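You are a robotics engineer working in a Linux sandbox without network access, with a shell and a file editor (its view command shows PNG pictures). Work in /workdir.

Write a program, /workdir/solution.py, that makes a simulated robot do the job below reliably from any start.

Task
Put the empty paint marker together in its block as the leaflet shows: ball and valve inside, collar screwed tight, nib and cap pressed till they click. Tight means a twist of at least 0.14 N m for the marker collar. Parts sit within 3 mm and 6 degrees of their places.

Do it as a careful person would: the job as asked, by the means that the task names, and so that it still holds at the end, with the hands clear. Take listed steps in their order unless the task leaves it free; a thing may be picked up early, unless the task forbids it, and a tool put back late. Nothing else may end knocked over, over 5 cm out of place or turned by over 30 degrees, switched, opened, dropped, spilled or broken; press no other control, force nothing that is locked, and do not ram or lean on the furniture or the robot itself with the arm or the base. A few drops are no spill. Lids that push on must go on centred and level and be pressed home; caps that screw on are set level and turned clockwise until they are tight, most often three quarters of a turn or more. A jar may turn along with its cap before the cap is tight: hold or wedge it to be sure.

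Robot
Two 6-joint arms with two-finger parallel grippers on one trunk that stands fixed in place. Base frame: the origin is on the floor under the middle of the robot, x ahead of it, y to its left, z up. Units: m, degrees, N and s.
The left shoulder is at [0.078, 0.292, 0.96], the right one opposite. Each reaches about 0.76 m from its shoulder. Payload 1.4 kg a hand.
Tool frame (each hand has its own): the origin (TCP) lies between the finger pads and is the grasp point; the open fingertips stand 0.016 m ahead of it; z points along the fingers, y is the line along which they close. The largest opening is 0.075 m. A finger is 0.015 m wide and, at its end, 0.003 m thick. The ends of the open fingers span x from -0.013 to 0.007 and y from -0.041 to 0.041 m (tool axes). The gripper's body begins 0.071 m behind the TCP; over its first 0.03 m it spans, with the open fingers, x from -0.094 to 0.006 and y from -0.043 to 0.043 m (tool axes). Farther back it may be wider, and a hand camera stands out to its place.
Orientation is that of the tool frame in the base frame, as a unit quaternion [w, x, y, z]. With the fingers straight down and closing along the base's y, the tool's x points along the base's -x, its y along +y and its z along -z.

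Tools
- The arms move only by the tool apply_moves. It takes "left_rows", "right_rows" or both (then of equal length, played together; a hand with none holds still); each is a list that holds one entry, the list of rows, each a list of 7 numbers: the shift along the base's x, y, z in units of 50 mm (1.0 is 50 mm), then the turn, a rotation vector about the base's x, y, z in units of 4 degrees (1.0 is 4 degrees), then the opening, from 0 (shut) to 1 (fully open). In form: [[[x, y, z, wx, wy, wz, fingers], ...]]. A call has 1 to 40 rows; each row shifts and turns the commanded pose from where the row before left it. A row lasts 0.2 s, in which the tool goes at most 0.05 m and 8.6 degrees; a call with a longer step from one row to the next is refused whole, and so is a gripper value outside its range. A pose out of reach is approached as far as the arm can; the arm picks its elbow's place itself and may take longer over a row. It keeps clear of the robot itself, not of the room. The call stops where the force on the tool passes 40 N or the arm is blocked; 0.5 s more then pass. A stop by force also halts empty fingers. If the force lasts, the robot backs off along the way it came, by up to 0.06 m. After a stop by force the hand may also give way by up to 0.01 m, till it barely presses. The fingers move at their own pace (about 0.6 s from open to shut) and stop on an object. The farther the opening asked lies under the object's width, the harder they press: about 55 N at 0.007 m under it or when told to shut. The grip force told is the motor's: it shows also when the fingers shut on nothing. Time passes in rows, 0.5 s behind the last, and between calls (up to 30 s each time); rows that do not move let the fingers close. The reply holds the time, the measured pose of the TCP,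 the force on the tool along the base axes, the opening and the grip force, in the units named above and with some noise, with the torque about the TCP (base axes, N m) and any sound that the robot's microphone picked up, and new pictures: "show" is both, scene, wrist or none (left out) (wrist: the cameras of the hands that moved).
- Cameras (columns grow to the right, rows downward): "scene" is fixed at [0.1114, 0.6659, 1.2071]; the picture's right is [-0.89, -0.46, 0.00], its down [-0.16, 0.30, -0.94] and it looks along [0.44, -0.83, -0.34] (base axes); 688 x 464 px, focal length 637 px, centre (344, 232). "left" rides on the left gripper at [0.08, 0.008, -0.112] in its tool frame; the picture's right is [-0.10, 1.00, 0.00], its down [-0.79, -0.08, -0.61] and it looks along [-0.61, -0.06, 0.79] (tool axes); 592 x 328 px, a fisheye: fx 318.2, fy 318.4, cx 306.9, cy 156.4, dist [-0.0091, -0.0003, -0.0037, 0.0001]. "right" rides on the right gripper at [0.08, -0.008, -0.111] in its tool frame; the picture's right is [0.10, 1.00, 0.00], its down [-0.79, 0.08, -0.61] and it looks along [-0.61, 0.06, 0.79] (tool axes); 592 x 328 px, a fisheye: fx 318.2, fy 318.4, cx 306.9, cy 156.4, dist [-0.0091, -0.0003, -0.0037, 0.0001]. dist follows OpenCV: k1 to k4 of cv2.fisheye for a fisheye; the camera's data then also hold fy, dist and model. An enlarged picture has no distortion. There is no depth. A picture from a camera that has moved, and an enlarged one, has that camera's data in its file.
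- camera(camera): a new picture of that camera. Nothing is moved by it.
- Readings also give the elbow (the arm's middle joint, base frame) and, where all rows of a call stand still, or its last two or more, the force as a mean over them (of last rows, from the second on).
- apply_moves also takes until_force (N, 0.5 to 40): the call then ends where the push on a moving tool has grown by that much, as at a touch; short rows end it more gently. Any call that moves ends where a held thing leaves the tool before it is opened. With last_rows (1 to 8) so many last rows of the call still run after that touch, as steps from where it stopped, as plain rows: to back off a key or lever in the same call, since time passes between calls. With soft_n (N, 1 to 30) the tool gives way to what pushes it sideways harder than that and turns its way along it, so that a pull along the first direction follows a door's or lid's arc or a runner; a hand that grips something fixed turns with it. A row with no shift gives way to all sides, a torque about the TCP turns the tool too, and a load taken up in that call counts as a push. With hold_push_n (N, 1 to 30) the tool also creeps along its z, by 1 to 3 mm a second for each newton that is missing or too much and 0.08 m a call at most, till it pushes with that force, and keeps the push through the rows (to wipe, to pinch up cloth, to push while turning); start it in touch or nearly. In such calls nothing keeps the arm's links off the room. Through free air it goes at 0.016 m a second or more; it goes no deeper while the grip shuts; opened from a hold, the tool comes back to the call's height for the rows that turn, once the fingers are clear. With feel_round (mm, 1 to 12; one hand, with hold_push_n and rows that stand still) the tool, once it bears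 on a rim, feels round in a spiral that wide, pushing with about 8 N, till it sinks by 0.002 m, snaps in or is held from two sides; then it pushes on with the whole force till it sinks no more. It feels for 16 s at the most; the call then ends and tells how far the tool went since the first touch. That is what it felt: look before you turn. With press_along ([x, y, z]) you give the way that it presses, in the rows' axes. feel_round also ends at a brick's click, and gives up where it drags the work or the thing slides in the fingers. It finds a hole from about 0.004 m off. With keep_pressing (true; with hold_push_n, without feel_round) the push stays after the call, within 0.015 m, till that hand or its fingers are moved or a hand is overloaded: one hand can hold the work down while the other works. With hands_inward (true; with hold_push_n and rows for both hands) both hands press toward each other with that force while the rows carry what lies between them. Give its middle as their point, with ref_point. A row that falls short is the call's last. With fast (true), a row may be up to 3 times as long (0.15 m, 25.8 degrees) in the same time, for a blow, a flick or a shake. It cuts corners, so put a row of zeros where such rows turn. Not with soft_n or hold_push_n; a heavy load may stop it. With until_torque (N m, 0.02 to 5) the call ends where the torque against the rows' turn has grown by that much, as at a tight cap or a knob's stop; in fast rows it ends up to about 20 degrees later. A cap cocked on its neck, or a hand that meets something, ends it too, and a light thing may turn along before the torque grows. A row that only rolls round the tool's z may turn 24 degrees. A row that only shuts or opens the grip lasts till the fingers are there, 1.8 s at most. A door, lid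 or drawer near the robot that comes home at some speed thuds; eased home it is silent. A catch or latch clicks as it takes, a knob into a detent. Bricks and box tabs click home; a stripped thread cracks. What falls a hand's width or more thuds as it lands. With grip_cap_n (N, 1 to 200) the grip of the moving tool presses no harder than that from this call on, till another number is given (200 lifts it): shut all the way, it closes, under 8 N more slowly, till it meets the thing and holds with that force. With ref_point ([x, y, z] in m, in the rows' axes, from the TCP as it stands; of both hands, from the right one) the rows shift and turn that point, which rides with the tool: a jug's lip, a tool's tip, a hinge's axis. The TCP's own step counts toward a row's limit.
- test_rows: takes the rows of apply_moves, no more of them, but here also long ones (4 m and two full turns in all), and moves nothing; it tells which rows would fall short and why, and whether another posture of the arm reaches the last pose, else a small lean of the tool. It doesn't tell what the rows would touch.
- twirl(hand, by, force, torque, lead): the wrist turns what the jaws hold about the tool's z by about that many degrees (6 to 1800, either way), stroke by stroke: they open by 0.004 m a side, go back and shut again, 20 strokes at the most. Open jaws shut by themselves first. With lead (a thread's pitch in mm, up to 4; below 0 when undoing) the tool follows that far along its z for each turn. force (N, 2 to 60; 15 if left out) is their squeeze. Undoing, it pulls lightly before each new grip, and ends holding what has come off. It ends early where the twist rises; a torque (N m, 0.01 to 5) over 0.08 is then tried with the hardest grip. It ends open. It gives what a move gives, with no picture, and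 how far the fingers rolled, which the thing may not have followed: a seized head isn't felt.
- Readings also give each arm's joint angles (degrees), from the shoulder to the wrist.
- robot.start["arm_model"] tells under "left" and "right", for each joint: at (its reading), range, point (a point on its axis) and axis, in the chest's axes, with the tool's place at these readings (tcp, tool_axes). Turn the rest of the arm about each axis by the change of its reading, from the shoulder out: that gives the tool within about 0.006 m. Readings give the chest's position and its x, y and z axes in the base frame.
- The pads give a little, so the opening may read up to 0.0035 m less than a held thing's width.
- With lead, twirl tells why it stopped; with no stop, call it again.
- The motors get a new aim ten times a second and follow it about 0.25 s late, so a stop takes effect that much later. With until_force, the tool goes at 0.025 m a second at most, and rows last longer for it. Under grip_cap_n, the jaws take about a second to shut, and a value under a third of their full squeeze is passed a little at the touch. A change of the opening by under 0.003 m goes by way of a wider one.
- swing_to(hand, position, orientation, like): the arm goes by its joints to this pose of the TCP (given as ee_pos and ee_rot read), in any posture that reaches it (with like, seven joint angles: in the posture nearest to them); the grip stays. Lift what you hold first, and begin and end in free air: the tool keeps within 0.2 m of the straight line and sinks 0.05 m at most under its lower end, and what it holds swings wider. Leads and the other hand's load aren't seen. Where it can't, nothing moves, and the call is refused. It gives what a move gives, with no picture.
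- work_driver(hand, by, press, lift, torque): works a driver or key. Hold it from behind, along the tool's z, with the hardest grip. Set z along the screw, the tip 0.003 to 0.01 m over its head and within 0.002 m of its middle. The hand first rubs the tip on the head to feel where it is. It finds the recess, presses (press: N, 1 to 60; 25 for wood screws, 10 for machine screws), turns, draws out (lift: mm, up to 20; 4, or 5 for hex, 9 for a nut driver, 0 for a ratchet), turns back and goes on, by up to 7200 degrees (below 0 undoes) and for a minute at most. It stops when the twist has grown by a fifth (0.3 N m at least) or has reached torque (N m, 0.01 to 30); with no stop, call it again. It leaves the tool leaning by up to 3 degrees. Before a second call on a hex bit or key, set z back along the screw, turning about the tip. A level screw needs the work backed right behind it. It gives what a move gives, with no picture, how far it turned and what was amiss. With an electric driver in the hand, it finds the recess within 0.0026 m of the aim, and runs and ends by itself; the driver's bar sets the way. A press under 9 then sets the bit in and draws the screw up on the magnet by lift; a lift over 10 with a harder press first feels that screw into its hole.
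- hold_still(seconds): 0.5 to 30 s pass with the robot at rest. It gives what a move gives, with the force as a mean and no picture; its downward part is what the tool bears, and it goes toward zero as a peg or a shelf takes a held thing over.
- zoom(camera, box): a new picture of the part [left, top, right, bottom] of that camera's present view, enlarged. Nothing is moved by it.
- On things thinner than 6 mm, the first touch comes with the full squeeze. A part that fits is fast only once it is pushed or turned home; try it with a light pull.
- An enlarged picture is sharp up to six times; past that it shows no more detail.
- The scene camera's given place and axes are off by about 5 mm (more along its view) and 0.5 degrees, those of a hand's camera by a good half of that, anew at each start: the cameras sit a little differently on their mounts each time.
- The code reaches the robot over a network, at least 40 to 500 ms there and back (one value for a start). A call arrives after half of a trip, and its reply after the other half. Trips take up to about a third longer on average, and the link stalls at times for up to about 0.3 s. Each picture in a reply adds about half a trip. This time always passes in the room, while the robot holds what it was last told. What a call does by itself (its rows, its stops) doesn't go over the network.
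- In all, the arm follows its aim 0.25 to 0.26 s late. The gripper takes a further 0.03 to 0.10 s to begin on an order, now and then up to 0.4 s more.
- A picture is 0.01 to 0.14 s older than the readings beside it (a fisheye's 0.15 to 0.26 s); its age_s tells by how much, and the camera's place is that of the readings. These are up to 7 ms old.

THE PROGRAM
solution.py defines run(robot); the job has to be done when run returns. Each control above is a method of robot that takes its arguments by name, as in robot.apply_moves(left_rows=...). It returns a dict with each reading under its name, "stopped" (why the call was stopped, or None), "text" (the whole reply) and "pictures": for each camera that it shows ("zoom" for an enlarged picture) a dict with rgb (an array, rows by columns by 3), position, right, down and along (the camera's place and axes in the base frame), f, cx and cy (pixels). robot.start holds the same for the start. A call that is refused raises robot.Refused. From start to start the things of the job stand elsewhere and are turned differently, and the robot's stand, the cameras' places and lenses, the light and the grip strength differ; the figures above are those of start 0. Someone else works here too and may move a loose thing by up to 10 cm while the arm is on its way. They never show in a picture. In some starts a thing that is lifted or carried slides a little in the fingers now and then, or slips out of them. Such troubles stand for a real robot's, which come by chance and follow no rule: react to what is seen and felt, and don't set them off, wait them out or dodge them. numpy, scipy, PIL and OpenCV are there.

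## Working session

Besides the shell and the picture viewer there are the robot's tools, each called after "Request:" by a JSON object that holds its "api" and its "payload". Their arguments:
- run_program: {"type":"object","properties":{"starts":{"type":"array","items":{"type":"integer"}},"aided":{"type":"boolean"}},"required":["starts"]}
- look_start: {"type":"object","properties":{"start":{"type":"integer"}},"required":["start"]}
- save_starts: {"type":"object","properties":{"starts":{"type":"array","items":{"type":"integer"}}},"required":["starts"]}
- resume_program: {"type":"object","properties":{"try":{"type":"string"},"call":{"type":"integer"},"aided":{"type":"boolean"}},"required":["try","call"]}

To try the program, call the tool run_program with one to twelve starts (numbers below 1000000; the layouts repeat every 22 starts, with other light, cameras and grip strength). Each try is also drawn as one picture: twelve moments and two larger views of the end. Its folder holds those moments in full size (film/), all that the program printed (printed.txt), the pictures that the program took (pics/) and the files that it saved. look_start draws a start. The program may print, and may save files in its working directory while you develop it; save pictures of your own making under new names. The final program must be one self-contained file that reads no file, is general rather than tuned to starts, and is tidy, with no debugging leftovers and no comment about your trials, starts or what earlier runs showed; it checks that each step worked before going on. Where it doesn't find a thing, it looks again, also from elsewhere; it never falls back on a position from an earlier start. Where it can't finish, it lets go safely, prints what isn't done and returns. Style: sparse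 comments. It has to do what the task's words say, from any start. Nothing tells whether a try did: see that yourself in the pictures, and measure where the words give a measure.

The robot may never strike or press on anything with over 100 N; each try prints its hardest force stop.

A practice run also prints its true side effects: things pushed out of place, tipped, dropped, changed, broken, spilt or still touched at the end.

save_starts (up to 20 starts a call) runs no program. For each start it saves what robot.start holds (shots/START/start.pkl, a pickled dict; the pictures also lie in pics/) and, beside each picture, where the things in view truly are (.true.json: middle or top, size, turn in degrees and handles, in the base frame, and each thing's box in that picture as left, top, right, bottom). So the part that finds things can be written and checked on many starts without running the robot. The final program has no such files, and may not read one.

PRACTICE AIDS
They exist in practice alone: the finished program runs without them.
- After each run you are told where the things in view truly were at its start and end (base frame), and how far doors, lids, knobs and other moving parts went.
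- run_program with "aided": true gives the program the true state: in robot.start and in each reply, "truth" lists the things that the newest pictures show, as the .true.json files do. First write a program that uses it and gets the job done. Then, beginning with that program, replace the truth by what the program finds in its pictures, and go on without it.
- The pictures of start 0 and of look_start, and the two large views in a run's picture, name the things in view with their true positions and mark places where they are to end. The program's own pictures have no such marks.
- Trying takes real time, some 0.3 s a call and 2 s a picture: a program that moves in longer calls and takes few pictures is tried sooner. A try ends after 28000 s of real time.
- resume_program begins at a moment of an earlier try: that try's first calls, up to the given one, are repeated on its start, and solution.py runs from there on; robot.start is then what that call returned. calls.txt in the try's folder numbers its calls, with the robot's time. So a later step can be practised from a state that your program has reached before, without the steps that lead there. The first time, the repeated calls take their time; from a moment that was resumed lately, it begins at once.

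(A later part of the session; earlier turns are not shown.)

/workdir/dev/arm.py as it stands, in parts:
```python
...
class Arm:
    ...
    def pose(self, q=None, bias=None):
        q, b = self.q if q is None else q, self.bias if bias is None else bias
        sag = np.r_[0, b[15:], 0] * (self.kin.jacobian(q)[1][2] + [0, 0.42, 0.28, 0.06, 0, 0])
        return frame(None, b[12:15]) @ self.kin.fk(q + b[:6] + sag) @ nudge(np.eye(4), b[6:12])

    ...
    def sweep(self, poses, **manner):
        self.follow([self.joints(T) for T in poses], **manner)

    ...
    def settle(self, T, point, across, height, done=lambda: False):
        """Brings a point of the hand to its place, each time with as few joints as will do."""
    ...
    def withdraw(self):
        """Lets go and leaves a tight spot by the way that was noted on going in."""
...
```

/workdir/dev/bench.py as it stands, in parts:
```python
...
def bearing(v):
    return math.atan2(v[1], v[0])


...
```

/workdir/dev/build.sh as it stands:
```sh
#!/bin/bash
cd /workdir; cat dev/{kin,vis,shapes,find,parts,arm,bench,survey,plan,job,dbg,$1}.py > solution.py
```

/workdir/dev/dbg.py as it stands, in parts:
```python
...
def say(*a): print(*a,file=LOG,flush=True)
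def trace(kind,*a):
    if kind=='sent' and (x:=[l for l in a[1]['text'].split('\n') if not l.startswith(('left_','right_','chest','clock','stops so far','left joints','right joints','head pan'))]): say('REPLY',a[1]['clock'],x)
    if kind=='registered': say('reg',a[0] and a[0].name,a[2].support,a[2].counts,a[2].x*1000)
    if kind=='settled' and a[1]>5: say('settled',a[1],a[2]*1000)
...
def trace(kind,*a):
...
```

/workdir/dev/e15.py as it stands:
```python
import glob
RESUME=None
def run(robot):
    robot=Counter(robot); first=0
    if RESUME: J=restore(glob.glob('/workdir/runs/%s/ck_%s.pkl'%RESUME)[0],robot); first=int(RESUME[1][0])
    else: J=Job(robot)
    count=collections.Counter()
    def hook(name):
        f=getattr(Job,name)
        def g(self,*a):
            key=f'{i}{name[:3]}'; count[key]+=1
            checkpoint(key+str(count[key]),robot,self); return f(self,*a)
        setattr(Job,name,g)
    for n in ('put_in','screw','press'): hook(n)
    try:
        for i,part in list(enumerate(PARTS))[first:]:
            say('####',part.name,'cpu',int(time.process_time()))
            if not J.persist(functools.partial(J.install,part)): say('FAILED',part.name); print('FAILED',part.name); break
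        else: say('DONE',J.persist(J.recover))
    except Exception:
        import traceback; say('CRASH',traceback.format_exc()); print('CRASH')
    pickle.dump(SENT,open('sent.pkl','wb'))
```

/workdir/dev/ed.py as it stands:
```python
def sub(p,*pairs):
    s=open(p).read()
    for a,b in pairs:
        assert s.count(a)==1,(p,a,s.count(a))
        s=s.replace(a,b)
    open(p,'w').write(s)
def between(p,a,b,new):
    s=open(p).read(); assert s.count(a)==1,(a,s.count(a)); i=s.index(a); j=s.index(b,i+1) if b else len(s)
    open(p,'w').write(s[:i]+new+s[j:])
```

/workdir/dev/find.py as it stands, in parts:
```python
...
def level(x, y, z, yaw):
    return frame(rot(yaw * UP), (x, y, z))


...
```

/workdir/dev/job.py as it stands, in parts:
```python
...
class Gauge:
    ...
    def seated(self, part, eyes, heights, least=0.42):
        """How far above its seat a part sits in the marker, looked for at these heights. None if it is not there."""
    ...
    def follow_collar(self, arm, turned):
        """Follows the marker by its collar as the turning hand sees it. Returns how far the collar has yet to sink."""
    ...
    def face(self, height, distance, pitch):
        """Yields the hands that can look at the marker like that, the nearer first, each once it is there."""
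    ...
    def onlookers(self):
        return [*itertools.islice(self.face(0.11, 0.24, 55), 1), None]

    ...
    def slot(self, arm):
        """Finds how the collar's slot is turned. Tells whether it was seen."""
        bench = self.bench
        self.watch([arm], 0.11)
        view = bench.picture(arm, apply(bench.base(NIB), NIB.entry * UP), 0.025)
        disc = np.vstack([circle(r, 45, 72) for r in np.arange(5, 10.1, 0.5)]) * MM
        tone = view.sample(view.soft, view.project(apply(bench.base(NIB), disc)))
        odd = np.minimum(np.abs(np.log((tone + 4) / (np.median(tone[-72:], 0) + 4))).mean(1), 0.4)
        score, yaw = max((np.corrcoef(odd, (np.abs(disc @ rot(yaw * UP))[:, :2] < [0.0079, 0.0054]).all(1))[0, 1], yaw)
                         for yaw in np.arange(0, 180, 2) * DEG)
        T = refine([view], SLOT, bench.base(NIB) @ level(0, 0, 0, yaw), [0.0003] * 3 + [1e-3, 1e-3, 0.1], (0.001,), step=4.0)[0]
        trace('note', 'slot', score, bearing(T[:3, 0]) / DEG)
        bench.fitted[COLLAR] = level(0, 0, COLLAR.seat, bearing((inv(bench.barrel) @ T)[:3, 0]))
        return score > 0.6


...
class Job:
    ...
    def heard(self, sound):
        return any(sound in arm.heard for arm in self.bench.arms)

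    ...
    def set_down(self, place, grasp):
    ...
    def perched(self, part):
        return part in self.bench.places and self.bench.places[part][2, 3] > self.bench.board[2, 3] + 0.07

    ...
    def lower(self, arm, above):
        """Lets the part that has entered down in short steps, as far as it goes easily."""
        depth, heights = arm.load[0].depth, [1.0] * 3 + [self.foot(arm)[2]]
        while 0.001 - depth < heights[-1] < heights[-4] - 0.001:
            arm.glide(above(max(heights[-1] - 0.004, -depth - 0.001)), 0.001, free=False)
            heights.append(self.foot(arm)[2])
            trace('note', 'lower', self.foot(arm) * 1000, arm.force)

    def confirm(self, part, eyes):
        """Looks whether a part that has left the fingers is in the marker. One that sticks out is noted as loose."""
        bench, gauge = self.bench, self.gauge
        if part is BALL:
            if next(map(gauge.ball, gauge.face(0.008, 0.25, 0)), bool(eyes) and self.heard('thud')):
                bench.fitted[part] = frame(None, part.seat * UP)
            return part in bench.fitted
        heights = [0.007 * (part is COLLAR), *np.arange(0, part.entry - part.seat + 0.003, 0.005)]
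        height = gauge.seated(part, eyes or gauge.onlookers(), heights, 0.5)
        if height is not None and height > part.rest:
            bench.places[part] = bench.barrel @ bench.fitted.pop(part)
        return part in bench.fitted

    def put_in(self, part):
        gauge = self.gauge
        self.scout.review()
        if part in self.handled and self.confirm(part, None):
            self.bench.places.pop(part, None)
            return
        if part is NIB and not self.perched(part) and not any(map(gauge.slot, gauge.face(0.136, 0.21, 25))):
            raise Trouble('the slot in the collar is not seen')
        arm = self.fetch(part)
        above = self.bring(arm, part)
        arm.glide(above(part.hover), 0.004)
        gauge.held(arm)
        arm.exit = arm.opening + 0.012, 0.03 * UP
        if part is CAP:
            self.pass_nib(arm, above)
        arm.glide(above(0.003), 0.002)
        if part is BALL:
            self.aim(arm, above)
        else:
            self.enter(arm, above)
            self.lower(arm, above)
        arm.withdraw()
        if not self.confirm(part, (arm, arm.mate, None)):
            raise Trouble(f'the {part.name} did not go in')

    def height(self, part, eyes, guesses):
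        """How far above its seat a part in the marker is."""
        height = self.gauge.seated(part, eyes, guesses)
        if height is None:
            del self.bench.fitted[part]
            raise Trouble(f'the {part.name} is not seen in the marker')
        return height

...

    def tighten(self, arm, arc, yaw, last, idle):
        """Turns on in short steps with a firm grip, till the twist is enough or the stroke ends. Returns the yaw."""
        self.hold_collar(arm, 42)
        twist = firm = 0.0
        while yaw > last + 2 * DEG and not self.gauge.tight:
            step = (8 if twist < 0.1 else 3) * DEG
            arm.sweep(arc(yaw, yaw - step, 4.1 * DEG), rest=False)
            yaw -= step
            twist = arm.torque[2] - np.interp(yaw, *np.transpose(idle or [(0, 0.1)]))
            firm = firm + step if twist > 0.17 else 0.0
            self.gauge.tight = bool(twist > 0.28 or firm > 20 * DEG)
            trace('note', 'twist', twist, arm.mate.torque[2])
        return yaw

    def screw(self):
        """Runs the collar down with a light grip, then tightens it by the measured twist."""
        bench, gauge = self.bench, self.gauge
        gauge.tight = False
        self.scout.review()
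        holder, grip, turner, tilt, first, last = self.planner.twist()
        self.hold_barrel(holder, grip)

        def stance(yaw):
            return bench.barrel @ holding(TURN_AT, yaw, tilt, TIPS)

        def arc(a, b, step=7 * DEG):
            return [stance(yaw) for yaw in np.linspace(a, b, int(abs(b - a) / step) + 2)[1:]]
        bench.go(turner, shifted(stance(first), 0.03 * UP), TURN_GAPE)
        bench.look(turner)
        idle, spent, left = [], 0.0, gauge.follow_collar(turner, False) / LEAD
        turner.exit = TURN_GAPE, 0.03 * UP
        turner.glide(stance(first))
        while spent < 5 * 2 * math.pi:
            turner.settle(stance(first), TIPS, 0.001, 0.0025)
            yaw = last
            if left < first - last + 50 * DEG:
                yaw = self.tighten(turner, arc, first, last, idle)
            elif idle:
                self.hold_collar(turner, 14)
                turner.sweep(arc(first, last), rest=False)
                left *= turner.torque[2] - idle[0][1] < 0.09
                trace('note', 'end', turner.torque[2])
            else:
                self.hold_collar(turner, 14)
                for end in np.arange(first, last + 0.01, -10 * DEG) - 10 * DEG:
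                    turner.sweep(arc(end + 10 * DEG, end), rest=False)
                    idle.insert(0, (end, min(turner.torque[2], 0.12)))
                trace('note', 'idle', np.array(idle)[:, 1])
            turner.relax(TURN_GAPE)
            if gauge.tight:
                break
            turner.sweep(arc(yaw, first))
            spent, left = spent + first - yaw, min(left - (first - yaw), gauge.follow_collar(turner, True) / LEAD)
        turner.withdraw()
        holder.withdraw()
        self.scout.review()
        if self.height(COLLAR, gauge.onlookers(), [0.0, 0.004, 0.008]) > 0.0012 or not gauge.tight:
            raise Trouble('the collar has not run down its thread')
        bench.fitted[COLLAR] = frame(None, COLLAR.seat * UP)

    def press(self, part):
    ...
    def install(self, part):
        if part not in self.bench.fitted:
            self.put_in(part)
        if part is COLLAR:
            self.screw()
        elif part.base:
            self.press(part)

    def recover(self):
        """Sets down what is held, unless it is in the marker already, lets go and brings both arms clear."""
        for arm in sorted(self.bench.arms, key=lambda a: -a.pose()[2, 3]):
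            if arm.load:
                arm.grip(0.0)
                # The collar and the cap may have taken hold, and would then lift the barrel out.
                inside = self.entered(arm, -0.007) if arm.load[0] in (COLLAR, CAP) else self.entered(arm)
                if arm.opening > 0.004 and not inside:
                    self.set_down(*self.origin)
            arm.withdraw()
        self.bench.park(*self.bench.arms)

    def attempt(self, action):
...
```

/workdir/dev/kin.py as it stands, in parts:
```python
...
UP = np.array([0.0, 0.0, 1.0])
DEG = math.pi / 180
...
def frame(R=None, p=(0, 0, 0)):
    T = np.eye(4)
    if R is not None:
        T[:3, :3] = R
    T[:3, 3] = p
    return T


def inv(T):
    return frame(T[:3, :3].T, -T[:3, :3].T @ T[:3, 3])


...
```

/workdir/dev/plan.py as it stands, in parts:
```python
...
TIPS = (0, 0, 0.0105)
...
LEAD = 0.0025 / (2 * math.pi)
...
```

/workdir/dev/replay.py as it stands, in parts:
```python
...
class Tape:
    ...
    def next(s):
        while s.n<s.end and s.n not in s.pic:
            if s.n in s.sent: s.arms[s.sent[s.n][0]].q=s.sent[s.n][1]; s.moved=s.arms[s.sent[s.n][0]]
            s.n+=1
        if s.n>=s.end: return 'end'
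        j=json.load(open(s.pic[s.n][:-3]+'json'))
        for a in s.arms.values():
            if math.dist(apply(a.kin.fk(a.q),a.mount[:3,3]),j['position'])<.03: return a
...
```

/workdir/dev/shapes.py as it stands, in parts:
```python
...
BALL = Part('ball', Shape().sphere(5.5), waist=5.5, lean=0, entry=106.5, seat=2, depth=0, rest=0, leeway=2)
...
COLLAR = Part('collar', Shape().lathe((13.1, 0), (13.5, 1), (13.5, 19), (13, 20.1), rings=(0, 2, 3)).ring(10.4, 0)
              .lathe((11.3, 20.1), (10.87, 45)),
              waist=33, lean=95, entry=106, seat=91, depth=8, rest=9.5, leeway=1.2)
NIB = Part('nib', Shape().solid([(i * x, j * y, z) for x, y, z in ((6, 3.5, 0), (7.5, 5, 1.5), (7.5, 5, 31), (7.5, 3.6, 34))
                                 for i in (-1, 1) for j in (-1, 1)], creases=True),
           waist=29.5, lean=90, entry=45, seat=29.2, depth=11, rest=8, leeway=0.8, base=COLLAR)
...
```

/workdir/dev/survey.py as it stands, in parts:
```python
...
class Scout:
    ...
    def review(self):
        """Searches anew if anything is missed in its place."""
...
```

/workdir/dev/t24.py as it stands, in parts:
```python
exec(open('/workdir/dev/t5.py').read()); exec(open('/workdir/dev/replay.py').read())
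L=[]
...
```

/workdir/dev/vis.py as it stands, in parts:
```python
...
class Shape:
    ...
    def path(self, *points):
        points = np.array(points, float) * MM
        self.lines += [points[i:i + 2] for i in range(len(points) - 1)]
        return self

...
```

```bash
cd /workdir && cat > /tmp/p.py <<'E'
import sys; sys.path.insert(0,'/workdir/dev')
from ed import *
J='/workdir/dev/job.py'
between(J,'    def confirm(self, part, eyes):','        if part is NIB and not self.perched(part)','''    def release(self, arm):
        """Lets a part go over the marker, where it counts as an obstacle till it has been looked for."""
        part, hold = arm.load
        self.bench.fitted[part] = inv(self.bench.barrel) @ arm.pose() @ hold
        arm.withdraw()

    def confirm(self, part, eyes):
        """Looks whether a part that has left the fingers is in the marker. One that sticks out is noted as loose."""
        bench, gauge = self.bench, self.gauge
        if part is BALL:
            inside = next(map(gauge.ball, gauge.face(0.008, 0.25, 0)), part in bench.fitted and self.heard('thud'))
            bench.fitted[part], height = frame(None, part.seat * UP), 0.0 if inside else None
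        else:
            heights = [0.007 * (part is COLLAR), *np.arange(0, part.entry - part.seat + 0.003, 0.005)]
            height = gauge.seated(part, eyes or gauge.onlookers(), heights, 0.5)
        if height is not None or self.perched(part):
            bench.places.pop(part, None)
        if height is None:
            bench.fitted.pop(part, None)
        elif height > part.rest:
            bench.places[part] = bench.barrel @ bench.fitted.pop(part)
        return part in bench.fitted

    def put_in(self, part):
        gauge = self.gauge
''')
sub(J,('''            self.lower(arm, above)
        arm.withdraw()
''','''            self.lower(arm, above)
        self.release(arm)
'''),
('''            del self.bench.fitted[part]
''',''),
('''        if part not in self.bench.fitted:
            self.put_in(part)
''','''        self.scout.review()
        if part not in self.handled or not self.confirm(part, None):
            self.put_in(part)
'''),
('''                if arm.opening > 0.004 and not inside:
                    self.set_down(*self.origin)
''','''                if inside:
                    self.release(arm)
                elif arm.opening > 0.004:
                    self.set_down(*self.origin)
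'''),
("till the twist is enough or the stroke ends. Returns the yaw.","till the stroke ends or the twist is enough. Tells which."),
("def tighten(self, arm, arc, yaw, last, idle):","def tighten(self, arm, arc, yaw, last, idle):"),
("        while yaw > last + 2 * DEG and not self.gauge.tight:","        while yaw > last + 2 * DEG:"),
('''            self.gauge.tight = bool(twist > 0.28 or firm > 20 * DEG)
            trace('note', 'twist', twist, arm.mate.torque[2])
        return yaw
''','''            trace('note', 'twist', twist, arm.mate.torque[2])
            if twist > 0.28 or firm > 20 * DEG:
                return True
        return False
'''),
("            step = (8 if twist < 0.1 else 3) * DEG\n","            step = min((8 if twist < 0.1 else 3) * DEG, yaw - last)\n"),
('''        idle, spent, left = [], 0.0, gauge''','''        idle, tight, left = [], False, gauge'''),
('''        while spent < 5 * 2 * math.pi:
            turner.settle(stance(first), TIPS, 0.001, 0.0025)
            yaw = last
''','''        for _ in range(int(5 * 2 * math.pi / (first - last))):
            turner.settle(stance(first), TIPS, 0.001, 0.0025)
'''),
("yaw = self.tighten(","tight = self.tighten("),
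('''            if gauge.tight:
                break
            turner.sweep(arc(yaw, first))
            spent, left = spent + first - yaw, min(left - (first - yaw), gauge.follow_collar(turner, True) / LEAD)
''','''            if tight:
                break
            turner.sweep(arc(last, first))
            left = min(left - (first - last), gauge.follow_collar(turner, True) / LEAD)
'''),
("> 0.0012 or not gauge.tight:","> 0.0012 or not tight:"),
('''has not run down its thread')
        bench.fitted[COLLAR] = frame(None, COLLAR.seat * UP)
''','''has not run down its thread')
        bench.fitted[COLLAR], gauge.tight = frame(None, COLLAR.seat * UP), True
'''),
('''        gauge.tight = False
        self.scout.review()
''','''        self.scout.review()
'''),
("Tells which.","Tells whether it is tight."),
('''        bench.fitted[COLLAR] = level(0, 0, COLLAR.seat, bearing((inv(bench.barrel) @ T)[:3, 0]))
        return score > 0.6''','''        if score > 0.6:
            bench.fitted[COLLAR] = level(0, 0, COLLAR.seat, bearing((inv(bench.barrel) @ T)[:3, 0]))
        return score > 0.6'''))
sub('/workdir/dev/e15.py',("for n in ('put_in','screw','press'): hook(n)","for n in ('install','screw','press'): hook(n)"),
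("            say('####'","            if RESUME and i==first and RESUME[1][1:4]!='ins' and J.attempt(J.screw if i==2 else functools.partial(J.press,part)): continue\n            say('####'"))
E
python /tmp/p.py; dev/build.sh e15; sed -n '/def tighten/,/def press/p' dev/job.py | head -30
```

```text
    def tighten(self, arm, arc, yaw, last, idle):
        """Turns on in short steps with a firm grip, till the stroke ends or the twist is enough. Tells whether it is tight."""
        self.hold_collar(arm, 42)
        twist = firm = 0.0
        while yaw > last + 2 * DEG:
            step = min((8 if twist < 0.1 else 3) * DEG, yaw - last)
            arm.sweep(arc(yaw, yaw - step, 4.1 * DEG), rest=False)
            yaw -= step
            twist = arm.torque[2] - np.interp(yaw, *np.transpose(idle or [(0, 0.1)]))
            firm = firm + step if twist > 0.17 else 0.0
            trace('note', 'twist', twist, arm.mate.torque[2])
            if twist > 0.28 or firm > 20 * DEG:
                return True
        return False

    def screw(self):
        """Runs the collar down with a light grip, then tightens it by the measured twist."""
        bench, gauge = self.bench, self.gauge
        self.scout.review()
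        holder, grip, turner, tilt, first, last = self.planner.twist()
        self.hold_barrel(holder, grip)

        def stance(yaw):
            return bench.barrel @ holding(TURN_AT, yaw, tilt, TIPS)

        def arc(a, b, step=7 * DEG):
            return [stance(yaw) for yaw in np.linspace(a, b, int(abs(b - a) / step) + 2)[1:]]
        bench.go(turner, shifted(stance(first), 0.03 * UP), TURN_GAPE)
        bench.look(turner)
        idle, tight, left = [], False, gauge.follow_collar(turner, False) / LEAD
```

Request:
{"api": "run_program", "payload": {"starts": [48,61,29,60,65,66,67,68,69,70,71,72]}}

```text
start 48: the program ran to its end; ended at 916 s after 626 calls; force stops 0; side effects: none; picture: runs/043_start48/film.png
truly, at the start (base frame, m): mixing ball middle [0.602, 0.24, 0.763], turned 14.0 degrees; marker valve middle [0.503, 0.086, 0.775], turned -130.0 degrees; marker collar middle [0.454, 0.163, 0.753], turned 98.0 degrees; felt nib middle [0.456, -0.006, 0.757], turned 130.0 degrees; jumbo marker cap middle [0.528, 0.223, 0.782], turned 150.0 degrees; empty marker barrel middle [0.56, 0.09, 0.81], turned -90.0 degrees; marker filling board middle [0.56, 0.09, 0.767], turned -90.0 degrees
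truly, at the end (base frame, m): marker valve middle [0.559, 0.088, 0.857], turned -132.0 degrees; marker collar middle [0.559, 0.088, 0.871], turned -29.0 degrees; felt nib middle [0.559, 0.088, 0.895], turned 151.0 degrees; jumbo marker cap middle [0.559, 0.088, 0.893], turned 149.0 degrees; empty marker barrel middle [0.559, 0.088, 0.81], turned -92.0 degrees; marker filling board middle [0.559, 0.087, 0.767], turned -90.0 degrees; paint marker leaflet middle [0.753, 0.228, 0.873], turned -88.0 degrees

start 61: the program ran to its end; ended at 1101 s after 665 calls; force stops 0; side effects: none; picture: runs/043_start61/film.png
truly, at the start (base frame, m): mixing ball middle [0.463, -0.151, 0.763], turned -123.0 degrees; marker valve middle [0.466, 0.036, 0.775], turned 27.0 degrees; marker collar middle [0.458, -0.094, 0.78], turned -164.0 degrees; felt nib middle [0.5, -0.002, 0.775], turned 168.0 degrees; jumbo marker cap middle [0.54, -0.128, 0.782], turned -92.0 degrees; empty marker barrel middle [0.51, 0.04, 0.81], turned -90.0 degrees; marker filling board middle [0.51, 0.04, 0.767], turned -90.0 degrees
truly, at the end (base frame, m): marker valve middle [0.511, 0.039, 0.857], turned -43.0 degrees; marker collar middle [0.51, 0.039, 0.871], turned -147.0 degrees; felt nib middle [0.51, 0.039, 0.895], turned 33.0 degrees; jumbo marker cap middle [0.51, 0.039, 0.893], turned -73.0 degrees; empty marker barrel middle [0.51, 0.039, 0.81], turned -88.0 degrees

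start 29: the program ran to its end; ended at 1131 s after 728 calls; force stops 0; side effects: none; picture: runs/043_start29/film.png
truly, at the start (base frame, m): marker valve middle [0.53, 0.067, 0.775], turned 54.0 degrees; marker collar middle [0.515, -0.253, 0.78], turned -168.0 degrees; felt nib middle [0.471, -0.091, 0.757], turned -169.0 degrees; jumbo marker cap middle [0.514, -0.189, 0.782], turned 21.0 degrees
truly, at the end (base frame, m): marker valve middle [0.566, -0.068, 0.857], turned 36.0 degrees; marker collar middle [0.566, -0.068, 0.871], turned -140.0 degrees; felt nib middle [0.566, -0.068, 0.895], turned -139.0 degrees; jumbo marker cap middle [0.566, -0.068, 0.893], turned 35.0 degrees; empty marker barrel middle [0.566, -0.068, 0.81], turned -92.0 degrees

start 60: the program ran to its end; ended at 1263 s after 638 calls; force stops 0; side effects: none; picture: runs/043_start60/film.png
truly, at the start (base frame, m): mixing ball middle [0.525, 0.108, 0.763], turned -113.0 degrees; marker valve middle [0.475, 0.222, 0.748], turned -167.0 degrees; marker collar middle [0.456, -0.051, 0.78], turned -29.0 degrees; felt nib middle [0.482, 0.044, 0.775], turned -90.0 degrees; jumbo marker cap middle [0.506, -0.236, 0.754], turned -11.0 degrees; empty marker barrel middle [0.51, -0.01, 0.81], turned -90.0 degrees; marker filling board middle [0.51, -0.01, 0.767], turned -90.0 degrees
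truly, at the end (base frame, m): marker valve middle [0.507, -0.01, 0.857], turned 107.0 degrees; marker collar middle [0.508, -0.01, 0.871], turned -64.0 degrees; felt nib middle [0.508, -0.01, 0.895], turned -63.0 degrees; jumbo marker cap middle [0.508, -0.01, 0.893], turned 131.0 degrees; empty marker barrel middle [0.508, -0.01, 0.81], turned -92.0 degrees
the collar has not run down its thread

start 65: the program ran to its end; ended at 1329 s after 708 calls; force stops 0; side effects: none; picture: runs/043_start65/film.png
truly, at the start (base frame, m): mixing ball middle [0.419, 0.172, 0.763], turned 164.0 degrees; marker valve middle [0.513, -0.071, 0.775], turned -15.0 degrees; marker collar middle [0.628, 0.017, 0.753], turned 135.0 degrees; felt nib middle [0.436, -0.091, 0.757], turned 59.0 degrees; jumbo marker cap middle [0.422, -0.057, 0.753], turned 139.0 degrees; empty marker barrel middle [0.438, 0.071, 0.81], turned -45.0 degrees; marker filling board middle [0.438, 0.071, 0.767], turned -45.0 degrees; paint marker leaflet middle [0.634, 0.17, 0.873], turned -41.0 degrees
truly, at the end (base frame, m): marker valve middle [0.438, 0.071, 0.857], turned 3.0 degrees; marker collar middle [0.437, 0.07, 0.871], turned 91.0 degrees; felt nib middle [0.437, 0.07, 0.895], turned 91.0 degrees; jumbo marker cap middle [0.437, 0.07, 0.893], turned -167.0 degrees; empty marker barrel middle [0.437, 0.07, 0.81], turned -39.0 degrees; paint marker leaflet middle [0.634, 0.17, 0.873], turned -41.0 degrees; marker filling board middle [0.438, 0.07, 0.767], turned -45.0 degrees
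the collar catches on the rim

start 66: the program ran to its end; ended at 1159 s after 670 calls; force stops 0; side effects: none; picture: runs/043_start66/film.png
truly, at the start (base frame, m): mixing ball middle [0.538, 0.167, 0.763], turned -108.0 degrees; marker valve middle [0.582, 0.169, 0.775], turned 52.0 degrees; marker collar middle [0.481, 0.163, 0.762], turned 114.0 degrees; felt nib middle [0.498, 0.032, 0.775], turned -74.0 degrees; jumbo marker cap middle [0.53, -0.098, 0.782], turned -72.0 degrees; empty marker barrel middle [0.56, 0.04, 0.81], turned -90.0 degrees; marker filling board middle [0.56, 0.04, 0.767], turned -90.0 degrees
truly, at the end (base frame, m): marker valve middle [0.559, 0.039, 0.857], turned -20.0 degrees; marker collar middle [0.559, 0.039, 0.871], turned 96.0 degrees; felt nib middle [0.559, 0.039, 0.895], turned -84.0 degrees; jumbo marker cap middle [0.559, 0.039, 0.893], turned -69.0 degrees; empty marker barrel middle [0.559, 0.039, 0.81], turned -87.0 degrees

start 67: the program ran to its end; ended at 938 s after 586 calls; force stops 0; side effects: none; picture: runs/043_start67/film.png
truly, at the start (base frame, m): mixing ball middle [0.541, -0.152, 0.763], turned -167.0 degrees; marker valve middle [0.554, -0.002, 0.775], turned -96.0 degrees; marker collar middle [0.489, -0.114, 0.78], turned 100.0 degrees; felt nib middle [0.529, 0.082, 0.775], turned -86.0 degrees; jumbo marker cap middle [0.453, 0.168, 0.782], turned 101.0 degrees; empty marker barrel middle [0.51, 0.04, 0.81], turned -90.0 degrees; marker filling board middle [0.51, 0.04, 0.767], turned -90.0 degrees
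truly, at the end (base frame, m): marker valve middle [0.51, 0.04, 0.857], turned -154.0 degrees; marker collar middle [0.51, 0.04, 0.871], turned 114.0 degrees; felt nib middle [0.51, 0.04, 0.895], turned -67.0 degrees; jumbo marker cap middle [0.51, 0.04, 0.893], turned 94.0 degrees; empty marker barrel middle [0.51, 0.04, 0.81], turned -91.0 degrees

start 68: the program ran to its end; ended at 1053 s after 697 calls; force stops 0; side effects: none; picture: runs/043_start68/film.png
truly, at the start (base frame, m): mixing ball middle [0.52, -0.199, 0.763], turned -63.0 degrees; marker valve middle [0.546, 0.131, 0.775], turned -43.0 degrees; marker collar middle [0.674, -0.161, 0.753], turned -87.0 degrees; felt nib middle [0.475, 0.096, 0.757], turned -178.0 degrees; jumbo marker cap middle [0.503, 0.179, 0.782], turned -72.0 degrees; empty marker barrel middle [0.56, -0.01, 0.81], turned -90.0 degrees; marker filling board middle [0.56, -0.01, 0.767], turned -90.0 degrees
truly, at the end (base frame, m): marker valve middle [0.559, -0.01, 0.857], turned -93.0 degrees; marker collar middle [0.559, -0.01, 0.871], turned -170.0 degrees; felt nib middle [0.559, -0.01, 0.895], turned -169.0 degrees; jumbo marker cap middle [0.559, -0.01, 0.893], turned -93.0 degrees

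start 69: the program ran to its end; ended at 983 s after 557 calls; force stops 0; side effects: none; picture: runs/043_start69/film.png
truly, at the start (base frame, m): mixing ball middle [0.547, 0.012, 0.763], turned 156.0 degrees; marker valve middle [0.413, 0.103, 0.775], turned -155.0 degrees; marker collar middle [0.52, -0.049, 0.78], turned -79.0 degrees; felt nib middle [0.427, -0.023, 0.747], turned -179.0 degrees; jumbo marker cap middle [0.472, 0.115, 0.782], turned -59.0 degrees; empty marker barrel middle [0.438, 0.071, 0.81], turned -45.0 degrees; marker filling board middle [0.438, 0.071, 0.767], turned -45.0 degrees; paint marker leaflet middle [0.605, 0.197, 0.873], turned -42.0 degrees
truly, at the end (base frame, m): marker valve middle [0.438, 0.071, 0.857], turned -141.0 degrees; marker collar middle [0.438, 0.071, 0.871], turned -67.0 degrees; felt nib middle [0.438, 0.071, 0.895], turned -67.0 degrees; jumbo marker cap middle [0.438, 0.071, 0.893], turned -50.0 degrees; paint marker leaflet middle [0.605, 0.197, 0.873], turned -42.0 degrees; empty marker barrel middle [0.438, 0.071, 0.81], turned -47.0 degrees; marker filling board middle [0.438, 0.071, 0.767], turned -45.0 degrees

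start 70: the program ran to its end; ended at 1019 s after 626 calls; force stops 0; side effects: none; picture: runs/043_start70/film.png
truly, at the start (base frame, m): mixing ball middle [0.602, 0.24, 0.763], turned 14.0 degrees; marker valve middle [0.503, 0.086, 0.775], turned -130.0 degrees; marker collar middle [0.454, 0.164, 0.753], turned 99.0 degrees; felt nib middle [0.456, -0.006, 0.757], turned 130.0 degrees; jumbo marker cap middle [0.528, 0.223, 0.782], turned 150.0 degrees; empty marker barrel middle [0.56, 0.09, 0.81], turned -90.0 degrees; marker filling board middle [0.56, 0.09, 0.767], turned -90.0 degrees
truly, at the end (base frame, m): marker valve middle [0.559, 0.089, 0.857], turned -127.0 degrees; marker collar middle [0.559, 0.089, 0.871], turned -32.0 degrees; felt nib middle [0.559, 0.089, 0.895], turned 148.0 degrees; jumbo marker cap middle [0.559, 0.089, 0.893], turned 147.0 degrees; empty marker barrel middle [0.559, 0.089, 0.81], turned -93.0 degrees; marker filling board middle [0.56, 0.089, 0.767], turned -90.0 degrees; paint marker leaflet middle [0.753, 0.229, 0.873], turned -88.0 degrees

start 71: the program ran to its end; ended at 1066 s after 599 calls; force stops 0; side effects: none; picture: runs/043_start71/film.png
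truly, at the start (base frame, m): mixing ball middle [0.366, -0.187, 0.763], turned -40.0 degrees; marker valve middle [0.34, -0.057, 0.757], turned -34.0 degrees; marker collar middle [0.496, -0.177, 0.753], turned 29.0 degrees; felt nib middle [0.407, 0.024, 0.745], turned -135.0 degrees; jumbo marker cap middle [0.623, -0.032, 0.753], turned -138.0 degrees; empty marker barrel middle [0.424, -0.085, 0.81], turned -135.0 degrees; marker filling board middle [0.424, -0.085, 0.767], turned -135.0 degrees; paint marker leaflet middle [0.664, -0.201, 0.873], turned -130.0 degrees
truly, at the end (base frame, m): mixing ball middle [0.421, -0.089, 0.766], turned -14.0 degrees; marker valve middle [0.424, -0.086, 0.857], turned -15.0 degrees; marker collar middle [0.424, -0.085, 0.871], turned 111.0 degrees; felt nib middle [0.424, -0.085, 0.895], turned 111.0 degrees; jumbo marker cap middle [0.424, -0.085, 0.893], turned 21.0 degrees; empty marker barrel middle [0.424, -0.085, 0.81], turned -135.0 degrees; paint marker leaflet middle [0.664, -0.201, 0.873], turned -130.0 degrees; marker filling board middle [0.425, -0.085, 0.767], turned -135.0 degrees

start 72: the program ran to its end; ended at 880 s after 533 calls; force stops 0; side effects: none; picture: runs/043_start72/film.png
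truly, at the start (base frame, m): mixing ball middle [0.445, 0.005, 0.763], turned 29.0 degrees; marker valve middle [0.456, -0.054, 0.757], turned -157.0 degrees; marker collar middle [0.544, -0.069, 0.78], turned 20.0 degrees; felt nib middle [0.37, 0.016, 0.757], turned -53.0 degrees; jumbo marker cap middle [0.363, 0.067, 0.782], turned 52.0 degrees; empty marker barrel middle [0.438, 0.071, 0.81], turned -45.0 degrees; marker filling board middle [0.438, 0.071, 0.767], turned -45.0 degrees; paint marker leaflet middle [0.523, 0.307, 0.873], turned -34.0 degrees
truly, at the end (base frame, m): marker valve middle [0.439, 0.071, 0.857], turned -137.0 degrees; marker collar middle [0.438, 0.071, 0.871], turned 35.0 degrees; felt nib middle [0.438, 0.071, 0.895], turned 35.0 degrees; jumbo marker cap middle [0.438, 0.071, 0.893], turned 110.0 degrees; paint marker leaflet middle [0.523, 0.307, 0.873], turned -34.0 degrees; empty marker barrel middle [0.438, 0.071, 0.81], turned -46.0 degrees; marker filling board middle [0.438, 0.071, 0.767], turned -45.0 degrees
```

```bash
cd /workdir && cat > dev/tw.sh <<'E'
#!/bin/bash
cd /workdir; for d in runs/$1_*; do echo "${d#runs/$1_}: $(grep -E "^(twist -?[0-9]|twist cost|seated collar|followed|end |idle)" $d/log.txt | awk '/^twist cost/{printf "COST%.1f ",$3; next} /^twist/{printf "%.0f/%.0f ",$2*100,-$3*100} /^seated/{printf "<%.1f> ",$3} /^followed/{printf "[%.1f] ",$2} /^end/{if($2>.12)printf "e%.2f ",$2}' | tail -c ${2:-420})"; done
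E
chmod +x dev/tw.sh; dev/tw.sh 043 600; grep -h "^barrel" runs/043*/log.txt | cut -c1-12 | xargs; awk '/#### collar/,/TROUBLE/' runs/043_start65/log.txt | grep -v "^reg" | cut -c1-140 | head -70
```

```text
start29: <7.4> COST7.4 [7.4] [8.0] [7.5] [7.5] [7.2] [6.9] [6.8] [6.2] [6.3] [6.1] [5.8] [5.3] [5.5] [5.0] [4.8] [5.2] [4.7] [4.3] [4.0] [3.9] [3.6] [3.2] [3.3] [2.8] [2.7] [2.4] -4/8 -2/6 -2/7 0/10 -0/6 [2.0] -3/1 0/5 0/9 2/7 1/6 [1.6] -6/8 -2/7 0/8 0/2 3/8 [1.6] 0/5 1/8 1/16 1/10 -0/3 [1.4] -4/6 -1/5 0/8 3/9 -0/8 [2.5] -1/5 3/6 2/9 1/5 -3/3 [1.3] -2/5 1/2 4/9 -3/7 -2/5 [1.1] -3/8 -2/7 1/7 11/17 14/16 19/24 17/26 [0.4] 20/25 20/27 20/23 27/34 38/37 <-0.4> 
start48: <8.0> COST7.3 [8.0] [8.0] [7.7] [7.5] [7.2] [6.9] [6.4] [6.1] [5.7] [5.5] [5.1] [4.8] [4.4] [4.1] [3.4] [3.3] [3.3] [2.7] [2.0] [2.1] [1.7] e0.13 [2.8] e0.20 [1.2] 13/23 18/23 19/22 18/21 40/40 <-0.3> 
start60: <7.3> COST3.4 [7.3] [6.9] [6.2] [5.9] [4.5] [4.1] [4.2] [2.6] [1.8] [1.4] -2/2 2/1 -1/6 -1/5 2/2 3/5 -3/5 -1/6 0/4 4/3 3/1 1/2 -0/7 6/4 [1.9] -2/7 -5/4 -1/1 -1/2 2/4 4/-1 8/14 16/20 20/24 22/23 22/24 25/25 41/38 <3.2> <-0.2> COST3.4 [-0.2] 32/37 <-0.2> 
start61: <7.2> COST3.6 [7.2] [5.4] [4.4] [4.1] [3.0] [2.1] [1.5] [0.8] 0/6 0/6 -1/2 2/8 5/3 -0/3 -1/5 1/2 -4/3 3/-0 -2/4 -1/-0 5/8 [0.5] 4/6 2/3 2/5 2/5 6/1 -0/5 5/5 -0/4 -1/3 2/1 0/2 -2/6 1/5 [-0.8] 5/2 2/5 1/7 1/2 3/7 -2/2 -2/6 -1/4 2/3 -0/-0 0/1 2/5 -1/5 [-1.0] 3/1 1/8 2/4 -2/4 8/4 -1/3 -1/1 -1/3 6/5 9/14 19/16 18/19 20/24 26/23 20/22 [-0.8] 33/37 <-0.4> 
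start65: <7.3> COST2.9 [7.3] [7.1] [6.6] [6.4] [5.7] [4.9] [4.1] [3.7] [2.6] [2.5] [1.7] [0.9] 0/4 2/3 4/2 4/3 5/6 0/1 -1/2 -5/2 1/-0 7/12 20/17 20/22 [0.5] 20/22 21/22 23/26 34/34 <-0.2> 
start66: <7.2> COST4.0 [7.2] [4.8] [4.8] [4.1] [2.8] [2.0] [1.2] [0.5] -1/3 2/3 -1/6 4/3 0/3 -1/6 3/2 3/2 5/3 -4/4 3/3 [-0.3] -2/1 5/5 2/4 -3/4 -2/2 -1/6 2/3 -1/6 3/-0 -2/2 3/2 [-0.7] 0/7 -1/2 1/6 3/-1 0/4 3/1 -1/4 1/1 -1/2 -5/2 3/-0 [-1.3] 1/3 1/2 -3/3 -5/4 1/2 3/3 0/1 -1/1 3/5 -2/6 5/5 [-1.9] -5/7 1/2 -2/4 -0/2 -2/2 4/3 -2/8 3/2 2/6 -2/4 6/5 [-2.7] 11/12 18/14 18/21 18/24 21/23 22/26 20/20 26/37 <-0.2> 
start67: <7.3> COST3.4 [7.3] [6.5] [5.5] [4.9] [4.2] [3.4] [2.8] [1.9] [1.1] 0/4 -3/2 -1/4 4/2 -0/5 1/8 -1/6 -2/5 2/4 2/1 2/6 3/1 1/3 1/-1 [1.2] 0/3 1/5 -2/5 -0/2 2/8 3/4 -1/2 -2/4 2/3 6/6 4/5 2/-0 12/11 11/15 17/18 [-0.4] 21/25 17/20 24/24 36/36 <-0.3> 
start68: <9.0> COST3.8 [9.0] [6.7] [6.5] [5.9] [5.1] [4.9] [4.1] [3.9] [2.8] [2.3] [1.7] [1.4] 7/2 -2/4 0/2 4/3 1/6 1/4 8/7 7/-1 4/6 -1/2 3/5 4/-0 [0.5] 6/2 2/5 3/4 0/1 3/6 1/4 4/2 9/5 5/6 2/1 2/3 4/6 [0.5] 2/4 0/-0 5/7 11/11 16/13 19/19 22/26 31/26 <0.0> 
start69: <7.3> COST3.2 [7.3] [6.4] [5.6] [5.1] [4.5] [3.8] [2.9] [2.7] [1.3] 4/3 0/2 -1/4 1/3 1/3 3/1 1/5 1/3 0/5 -2/3 3/3 4/2 -0/6 -2/4 [1.7] 2/4 1/1 3/6 4/4 5/3 0/7 5/3 1/1 -4/5 4/6 14/16 18/18 23/20 22/25 26/26 26/24 36/42 <-0.4> 
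start70: <7.4> COST7.3 [7.4] [6.8] [6.2] [5.8] [5.6] [5.1] [4.8] [4.3] [4.4] [3.8] [3.9] [3.3] [2.9] [2.3] [2.3] [1.7] [1.3] [1.0] [0.9] -6/5 -1/5 -1/6 1/2 3/2 2/11 [0.8] -2/5 0/5 1/3 4/1 6/7 -2/3 [0.2] -2/8 4/8 -3/2 1/7 9/4 1/4 [-0.2] -1/8 1/9 2/7 -1/9 13/13 15/9 15/17 17/17 [-0.6] 13/26 19/24 21/24 24/23 43/43 <-0.3> 
start71: <7.0> COST2.7 [7.0] [7.9] [7.1] [6.9] [6.8] [6.3] [5.3] [4.2] [3.7] 1/2 -3/2 3/1 -1/2 -1/3 -5/3 -4/3 -2/3 2/4 5/2 1/7 1/5 -2/4 -3/1 [2.6] -3/-0 -1/2 -4/-1 3/2 -1/-0 3/3 -4/5 3/3 5/5 14/15 18/16 12/16 16/21 19/21 21/26 25/23 47/45 <-0.4> 
start72: <7.3> COST3.2 [7.3] [6.3] [5.4] [4.9] [4.1] [3.2] [2.7] [1.8] [1.2] 2/-4 -1/-2 -4/3 -4/-1 1/4 2/4 -0/2 4/2 1/5 -5/5 -2/3 -3/4 -4/5 -2/4 [1.0] 1/1 -3/5 -2/5 2/-0 3/3 -0/2 -0/5 -1/1 -0/5 1/6 0/6 10/14 13/19 18/23 12/18 [0.5] 20/26 47/50 <-0.3> 
barrel 0.774 barrel 0.822 barrel 0.816 barrel 0.782 barrel 0.782 barrel 0.750 barrel 0.815 barrel 0.766 barrel 0.791 barrel 0.739 barrel 0.732 barrel 0.745 barrel 0.798 barrel 0.783 barrel 0.803 barrel 0.812
#### collar cpu 48
CHECKPOINT 2ins1 149
track [ 0.31 -0.2   0.    0.    0.    0.44] (0.8683372930180031, 0.7349193101829036)
review cap 0.8918868956009526
review nib 0.9129948238637484
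review collar 0.8296816552598039
inspect collar 3 [array([ 1.24,  0.79, -0.08])]
cost inf
pick collar right [-0.66 -0.    0.75  0.  ] (0.026999999016763768, 0.04299999901676377, array([-0.02, -0.02,  0.06]))
fit 10 recheck [-0.3  -0.57  0.12 -0.06  0.05 -0.1 ] 0.746912630681116 0
fit 11 recheck [-0.81 -1.35  0.61 -0.94  0.93  0.76] 0.5333463349903274 0
gripped collar 0.0254 32.8
inspect collar 3 [array([ 1.23,  0.8 , -0.1 ])]
cost 1.9378161957986841
pick collar left [-0.91  0.   -0.42  0.04] (0.022599999678279633, 0.03859999967827964, array([0.01, 0.02, 0.06]))
fit 12 recheck [-0.64 -0.03  0.28  0.01 -0.    0.29] 0.7438494564047874 0
fit 13 recheck [ 0.32 -0.22  0.19  0.03 -0.01  0.16] 0.8057058692836145 0
gripped collar 0.0208 33.2
watch [-0.14 -0.3   0.01 -7.58  1.12 -0.  ] [0.74 0.74] [False, True, True]
unplaced 0.4638700840456273 [110.] [ 0.11 -3.14  1.22]
fit 14 collar [ 0.8   1.32  0.16  1.23 -1.06  0.  ] [0.81 0.74] [137. 100.]
watch [-0.05 -0.25  0.01 -8.64  2.09 -0.  ] [0.21 0.76 0.71] [True, True, True]
fit 15 collar [ 0.12 -0.15 -0.32 -1.13  0.41 -0.43] [0.47 0.72 0.68] [173. 173.  98.]
aimed [ 0.02 -0.28  2.37]
dip [ 2.42  0.24 -2.23] [-1.7  0.7  1.3]
dip [ 3.19  1.14 -0.05] [0.1 1.1 0.4]
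settled 6 [ 0.31  0.56 -0.4   5.34 -2.34  5.36]
dip [ 2.86  1.17 -0.34] [-0.5  0.6  0.9]
watch [-0.04 -0.3   0.01 -3.45 -1.75 -0.  ] [0.26 0.79 0.68] [True, True, True]
fit 16 collar [-0.61 -1.71  0.08 -0.4   0.58  0.  ] [0.74 0.67 0.5 ] [153. 198. 104.]
aimed [ 0.31 -0.81  0.63]
dip [ 1.4  -1.2  -1.86] [-0.8  0.3  1. ]
dip [3.34 0.49 0.24] [-0.3  0.2  0.9]
dip [ 1.73 -1.27 -1.93] [ 0.3 -0.4  0.7]
watch [-0.19 -0.46  0.01 -6.33  4.86 -0.  ] [0.24 0.71 0.64] [True, True, True]
fit 17 collar [-0.06  0.27  0.03 -0.25  0.09 -0.  ] [0.73 0.71 0.54] [153. 197. 103.]
aimed [-0.73 -0.97  1.69]
watch [-0.16 -0.12  0.01 -2.06  5.04 -0.  ] [0.26 0.75 0.61] [True, True, True]
fit 18 collar [-0.09 -0.56  0.17 -0.52  0.03  0.07] [0.72 0.62 0.43] [157. 195. 102.]
aimed [ 0.19 -0.76  2.79]
dip [2.14 0.05 0.27] [-0.8  0.4  0. ]
dip [1.02 0.09 0.58] [-1.2  0.2  0.5]
dip [4.05 0.51 0.53] [-1.9  0.3  0.8]
watch [-0.   -0.53  0.   -5.77  0.38 -0.  ] [0.22 0.73 0.65] [True, True, True]
fit 19 collar [ 0.48  0.51 -0.24  0.31  0.   -0.06] [0.74 0.66 0.55] [155. 196. 102.]
aimed [0.7  0.47 2.61]
dip [2.64 0.9  0.22] [-0.2  0.   0.3]
dip [1.75 0.31 0.08] [-1.3  0.2  0.9]
dip [ 1.49  0.75 -0.22] [-0.6  0.1  1.1]
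watch [-0.07 -0.47  0.01 -2.83  4.38  0.  ] [0.25 0.7  0.6 ] [True, True, True]
fit 20 collar [-0.21 -0.58  0.03 -0.21 -0.01 -0.49] [0.73 0.63 0.44] [155. 198. 103.]
aimed [ 0.02 -0.72  1.82]
dip [ 2.7  -0.12  0.3 ] [-1.4 -0.3  0. ]
dip [4.35 0.92 0.33] [-1.3  1.1  0.7]
dip [2.35 1.67 0.4 ] [-1.   1.1  0.2]
watch [ 0.29 -0.69  0.   -0.5   2.64  0.  ] [0.24 0.74 0.6 ] [True, True, True]
fit 21 collar [ 0.12  0.53 -0.04  0.86  0.27  0.16] [0.68 0.67 0.53] [148. 198. 103.]
aimed [-1.35  0.38  1.7 ]
watch [ 0.36 -0.54  0.   -4.04  2.34  0.  ] [0.3  0.71 0.62] [True, True, True]
fit 22 collar [ 0.79  1.5  -0.19  0.07 -0.57 -0.  ] [0.46 0.73 0.71] [169. 196.  98.]
aimed [0.12 1.24 2.1 ]
dip [0.98 2.15 0.  ] [-0.9 -0.1  0.5]
dip [ 0.48  1.03 -2.17] [-0.5  1.2  0.8]
dip [ 0.86  0.19 -0.3 ] [-0.8  0.8  0.9]
TROUBLE the collar catches on the rim ['attempt', 'g', 'install', 'put_in', 'enter']
```

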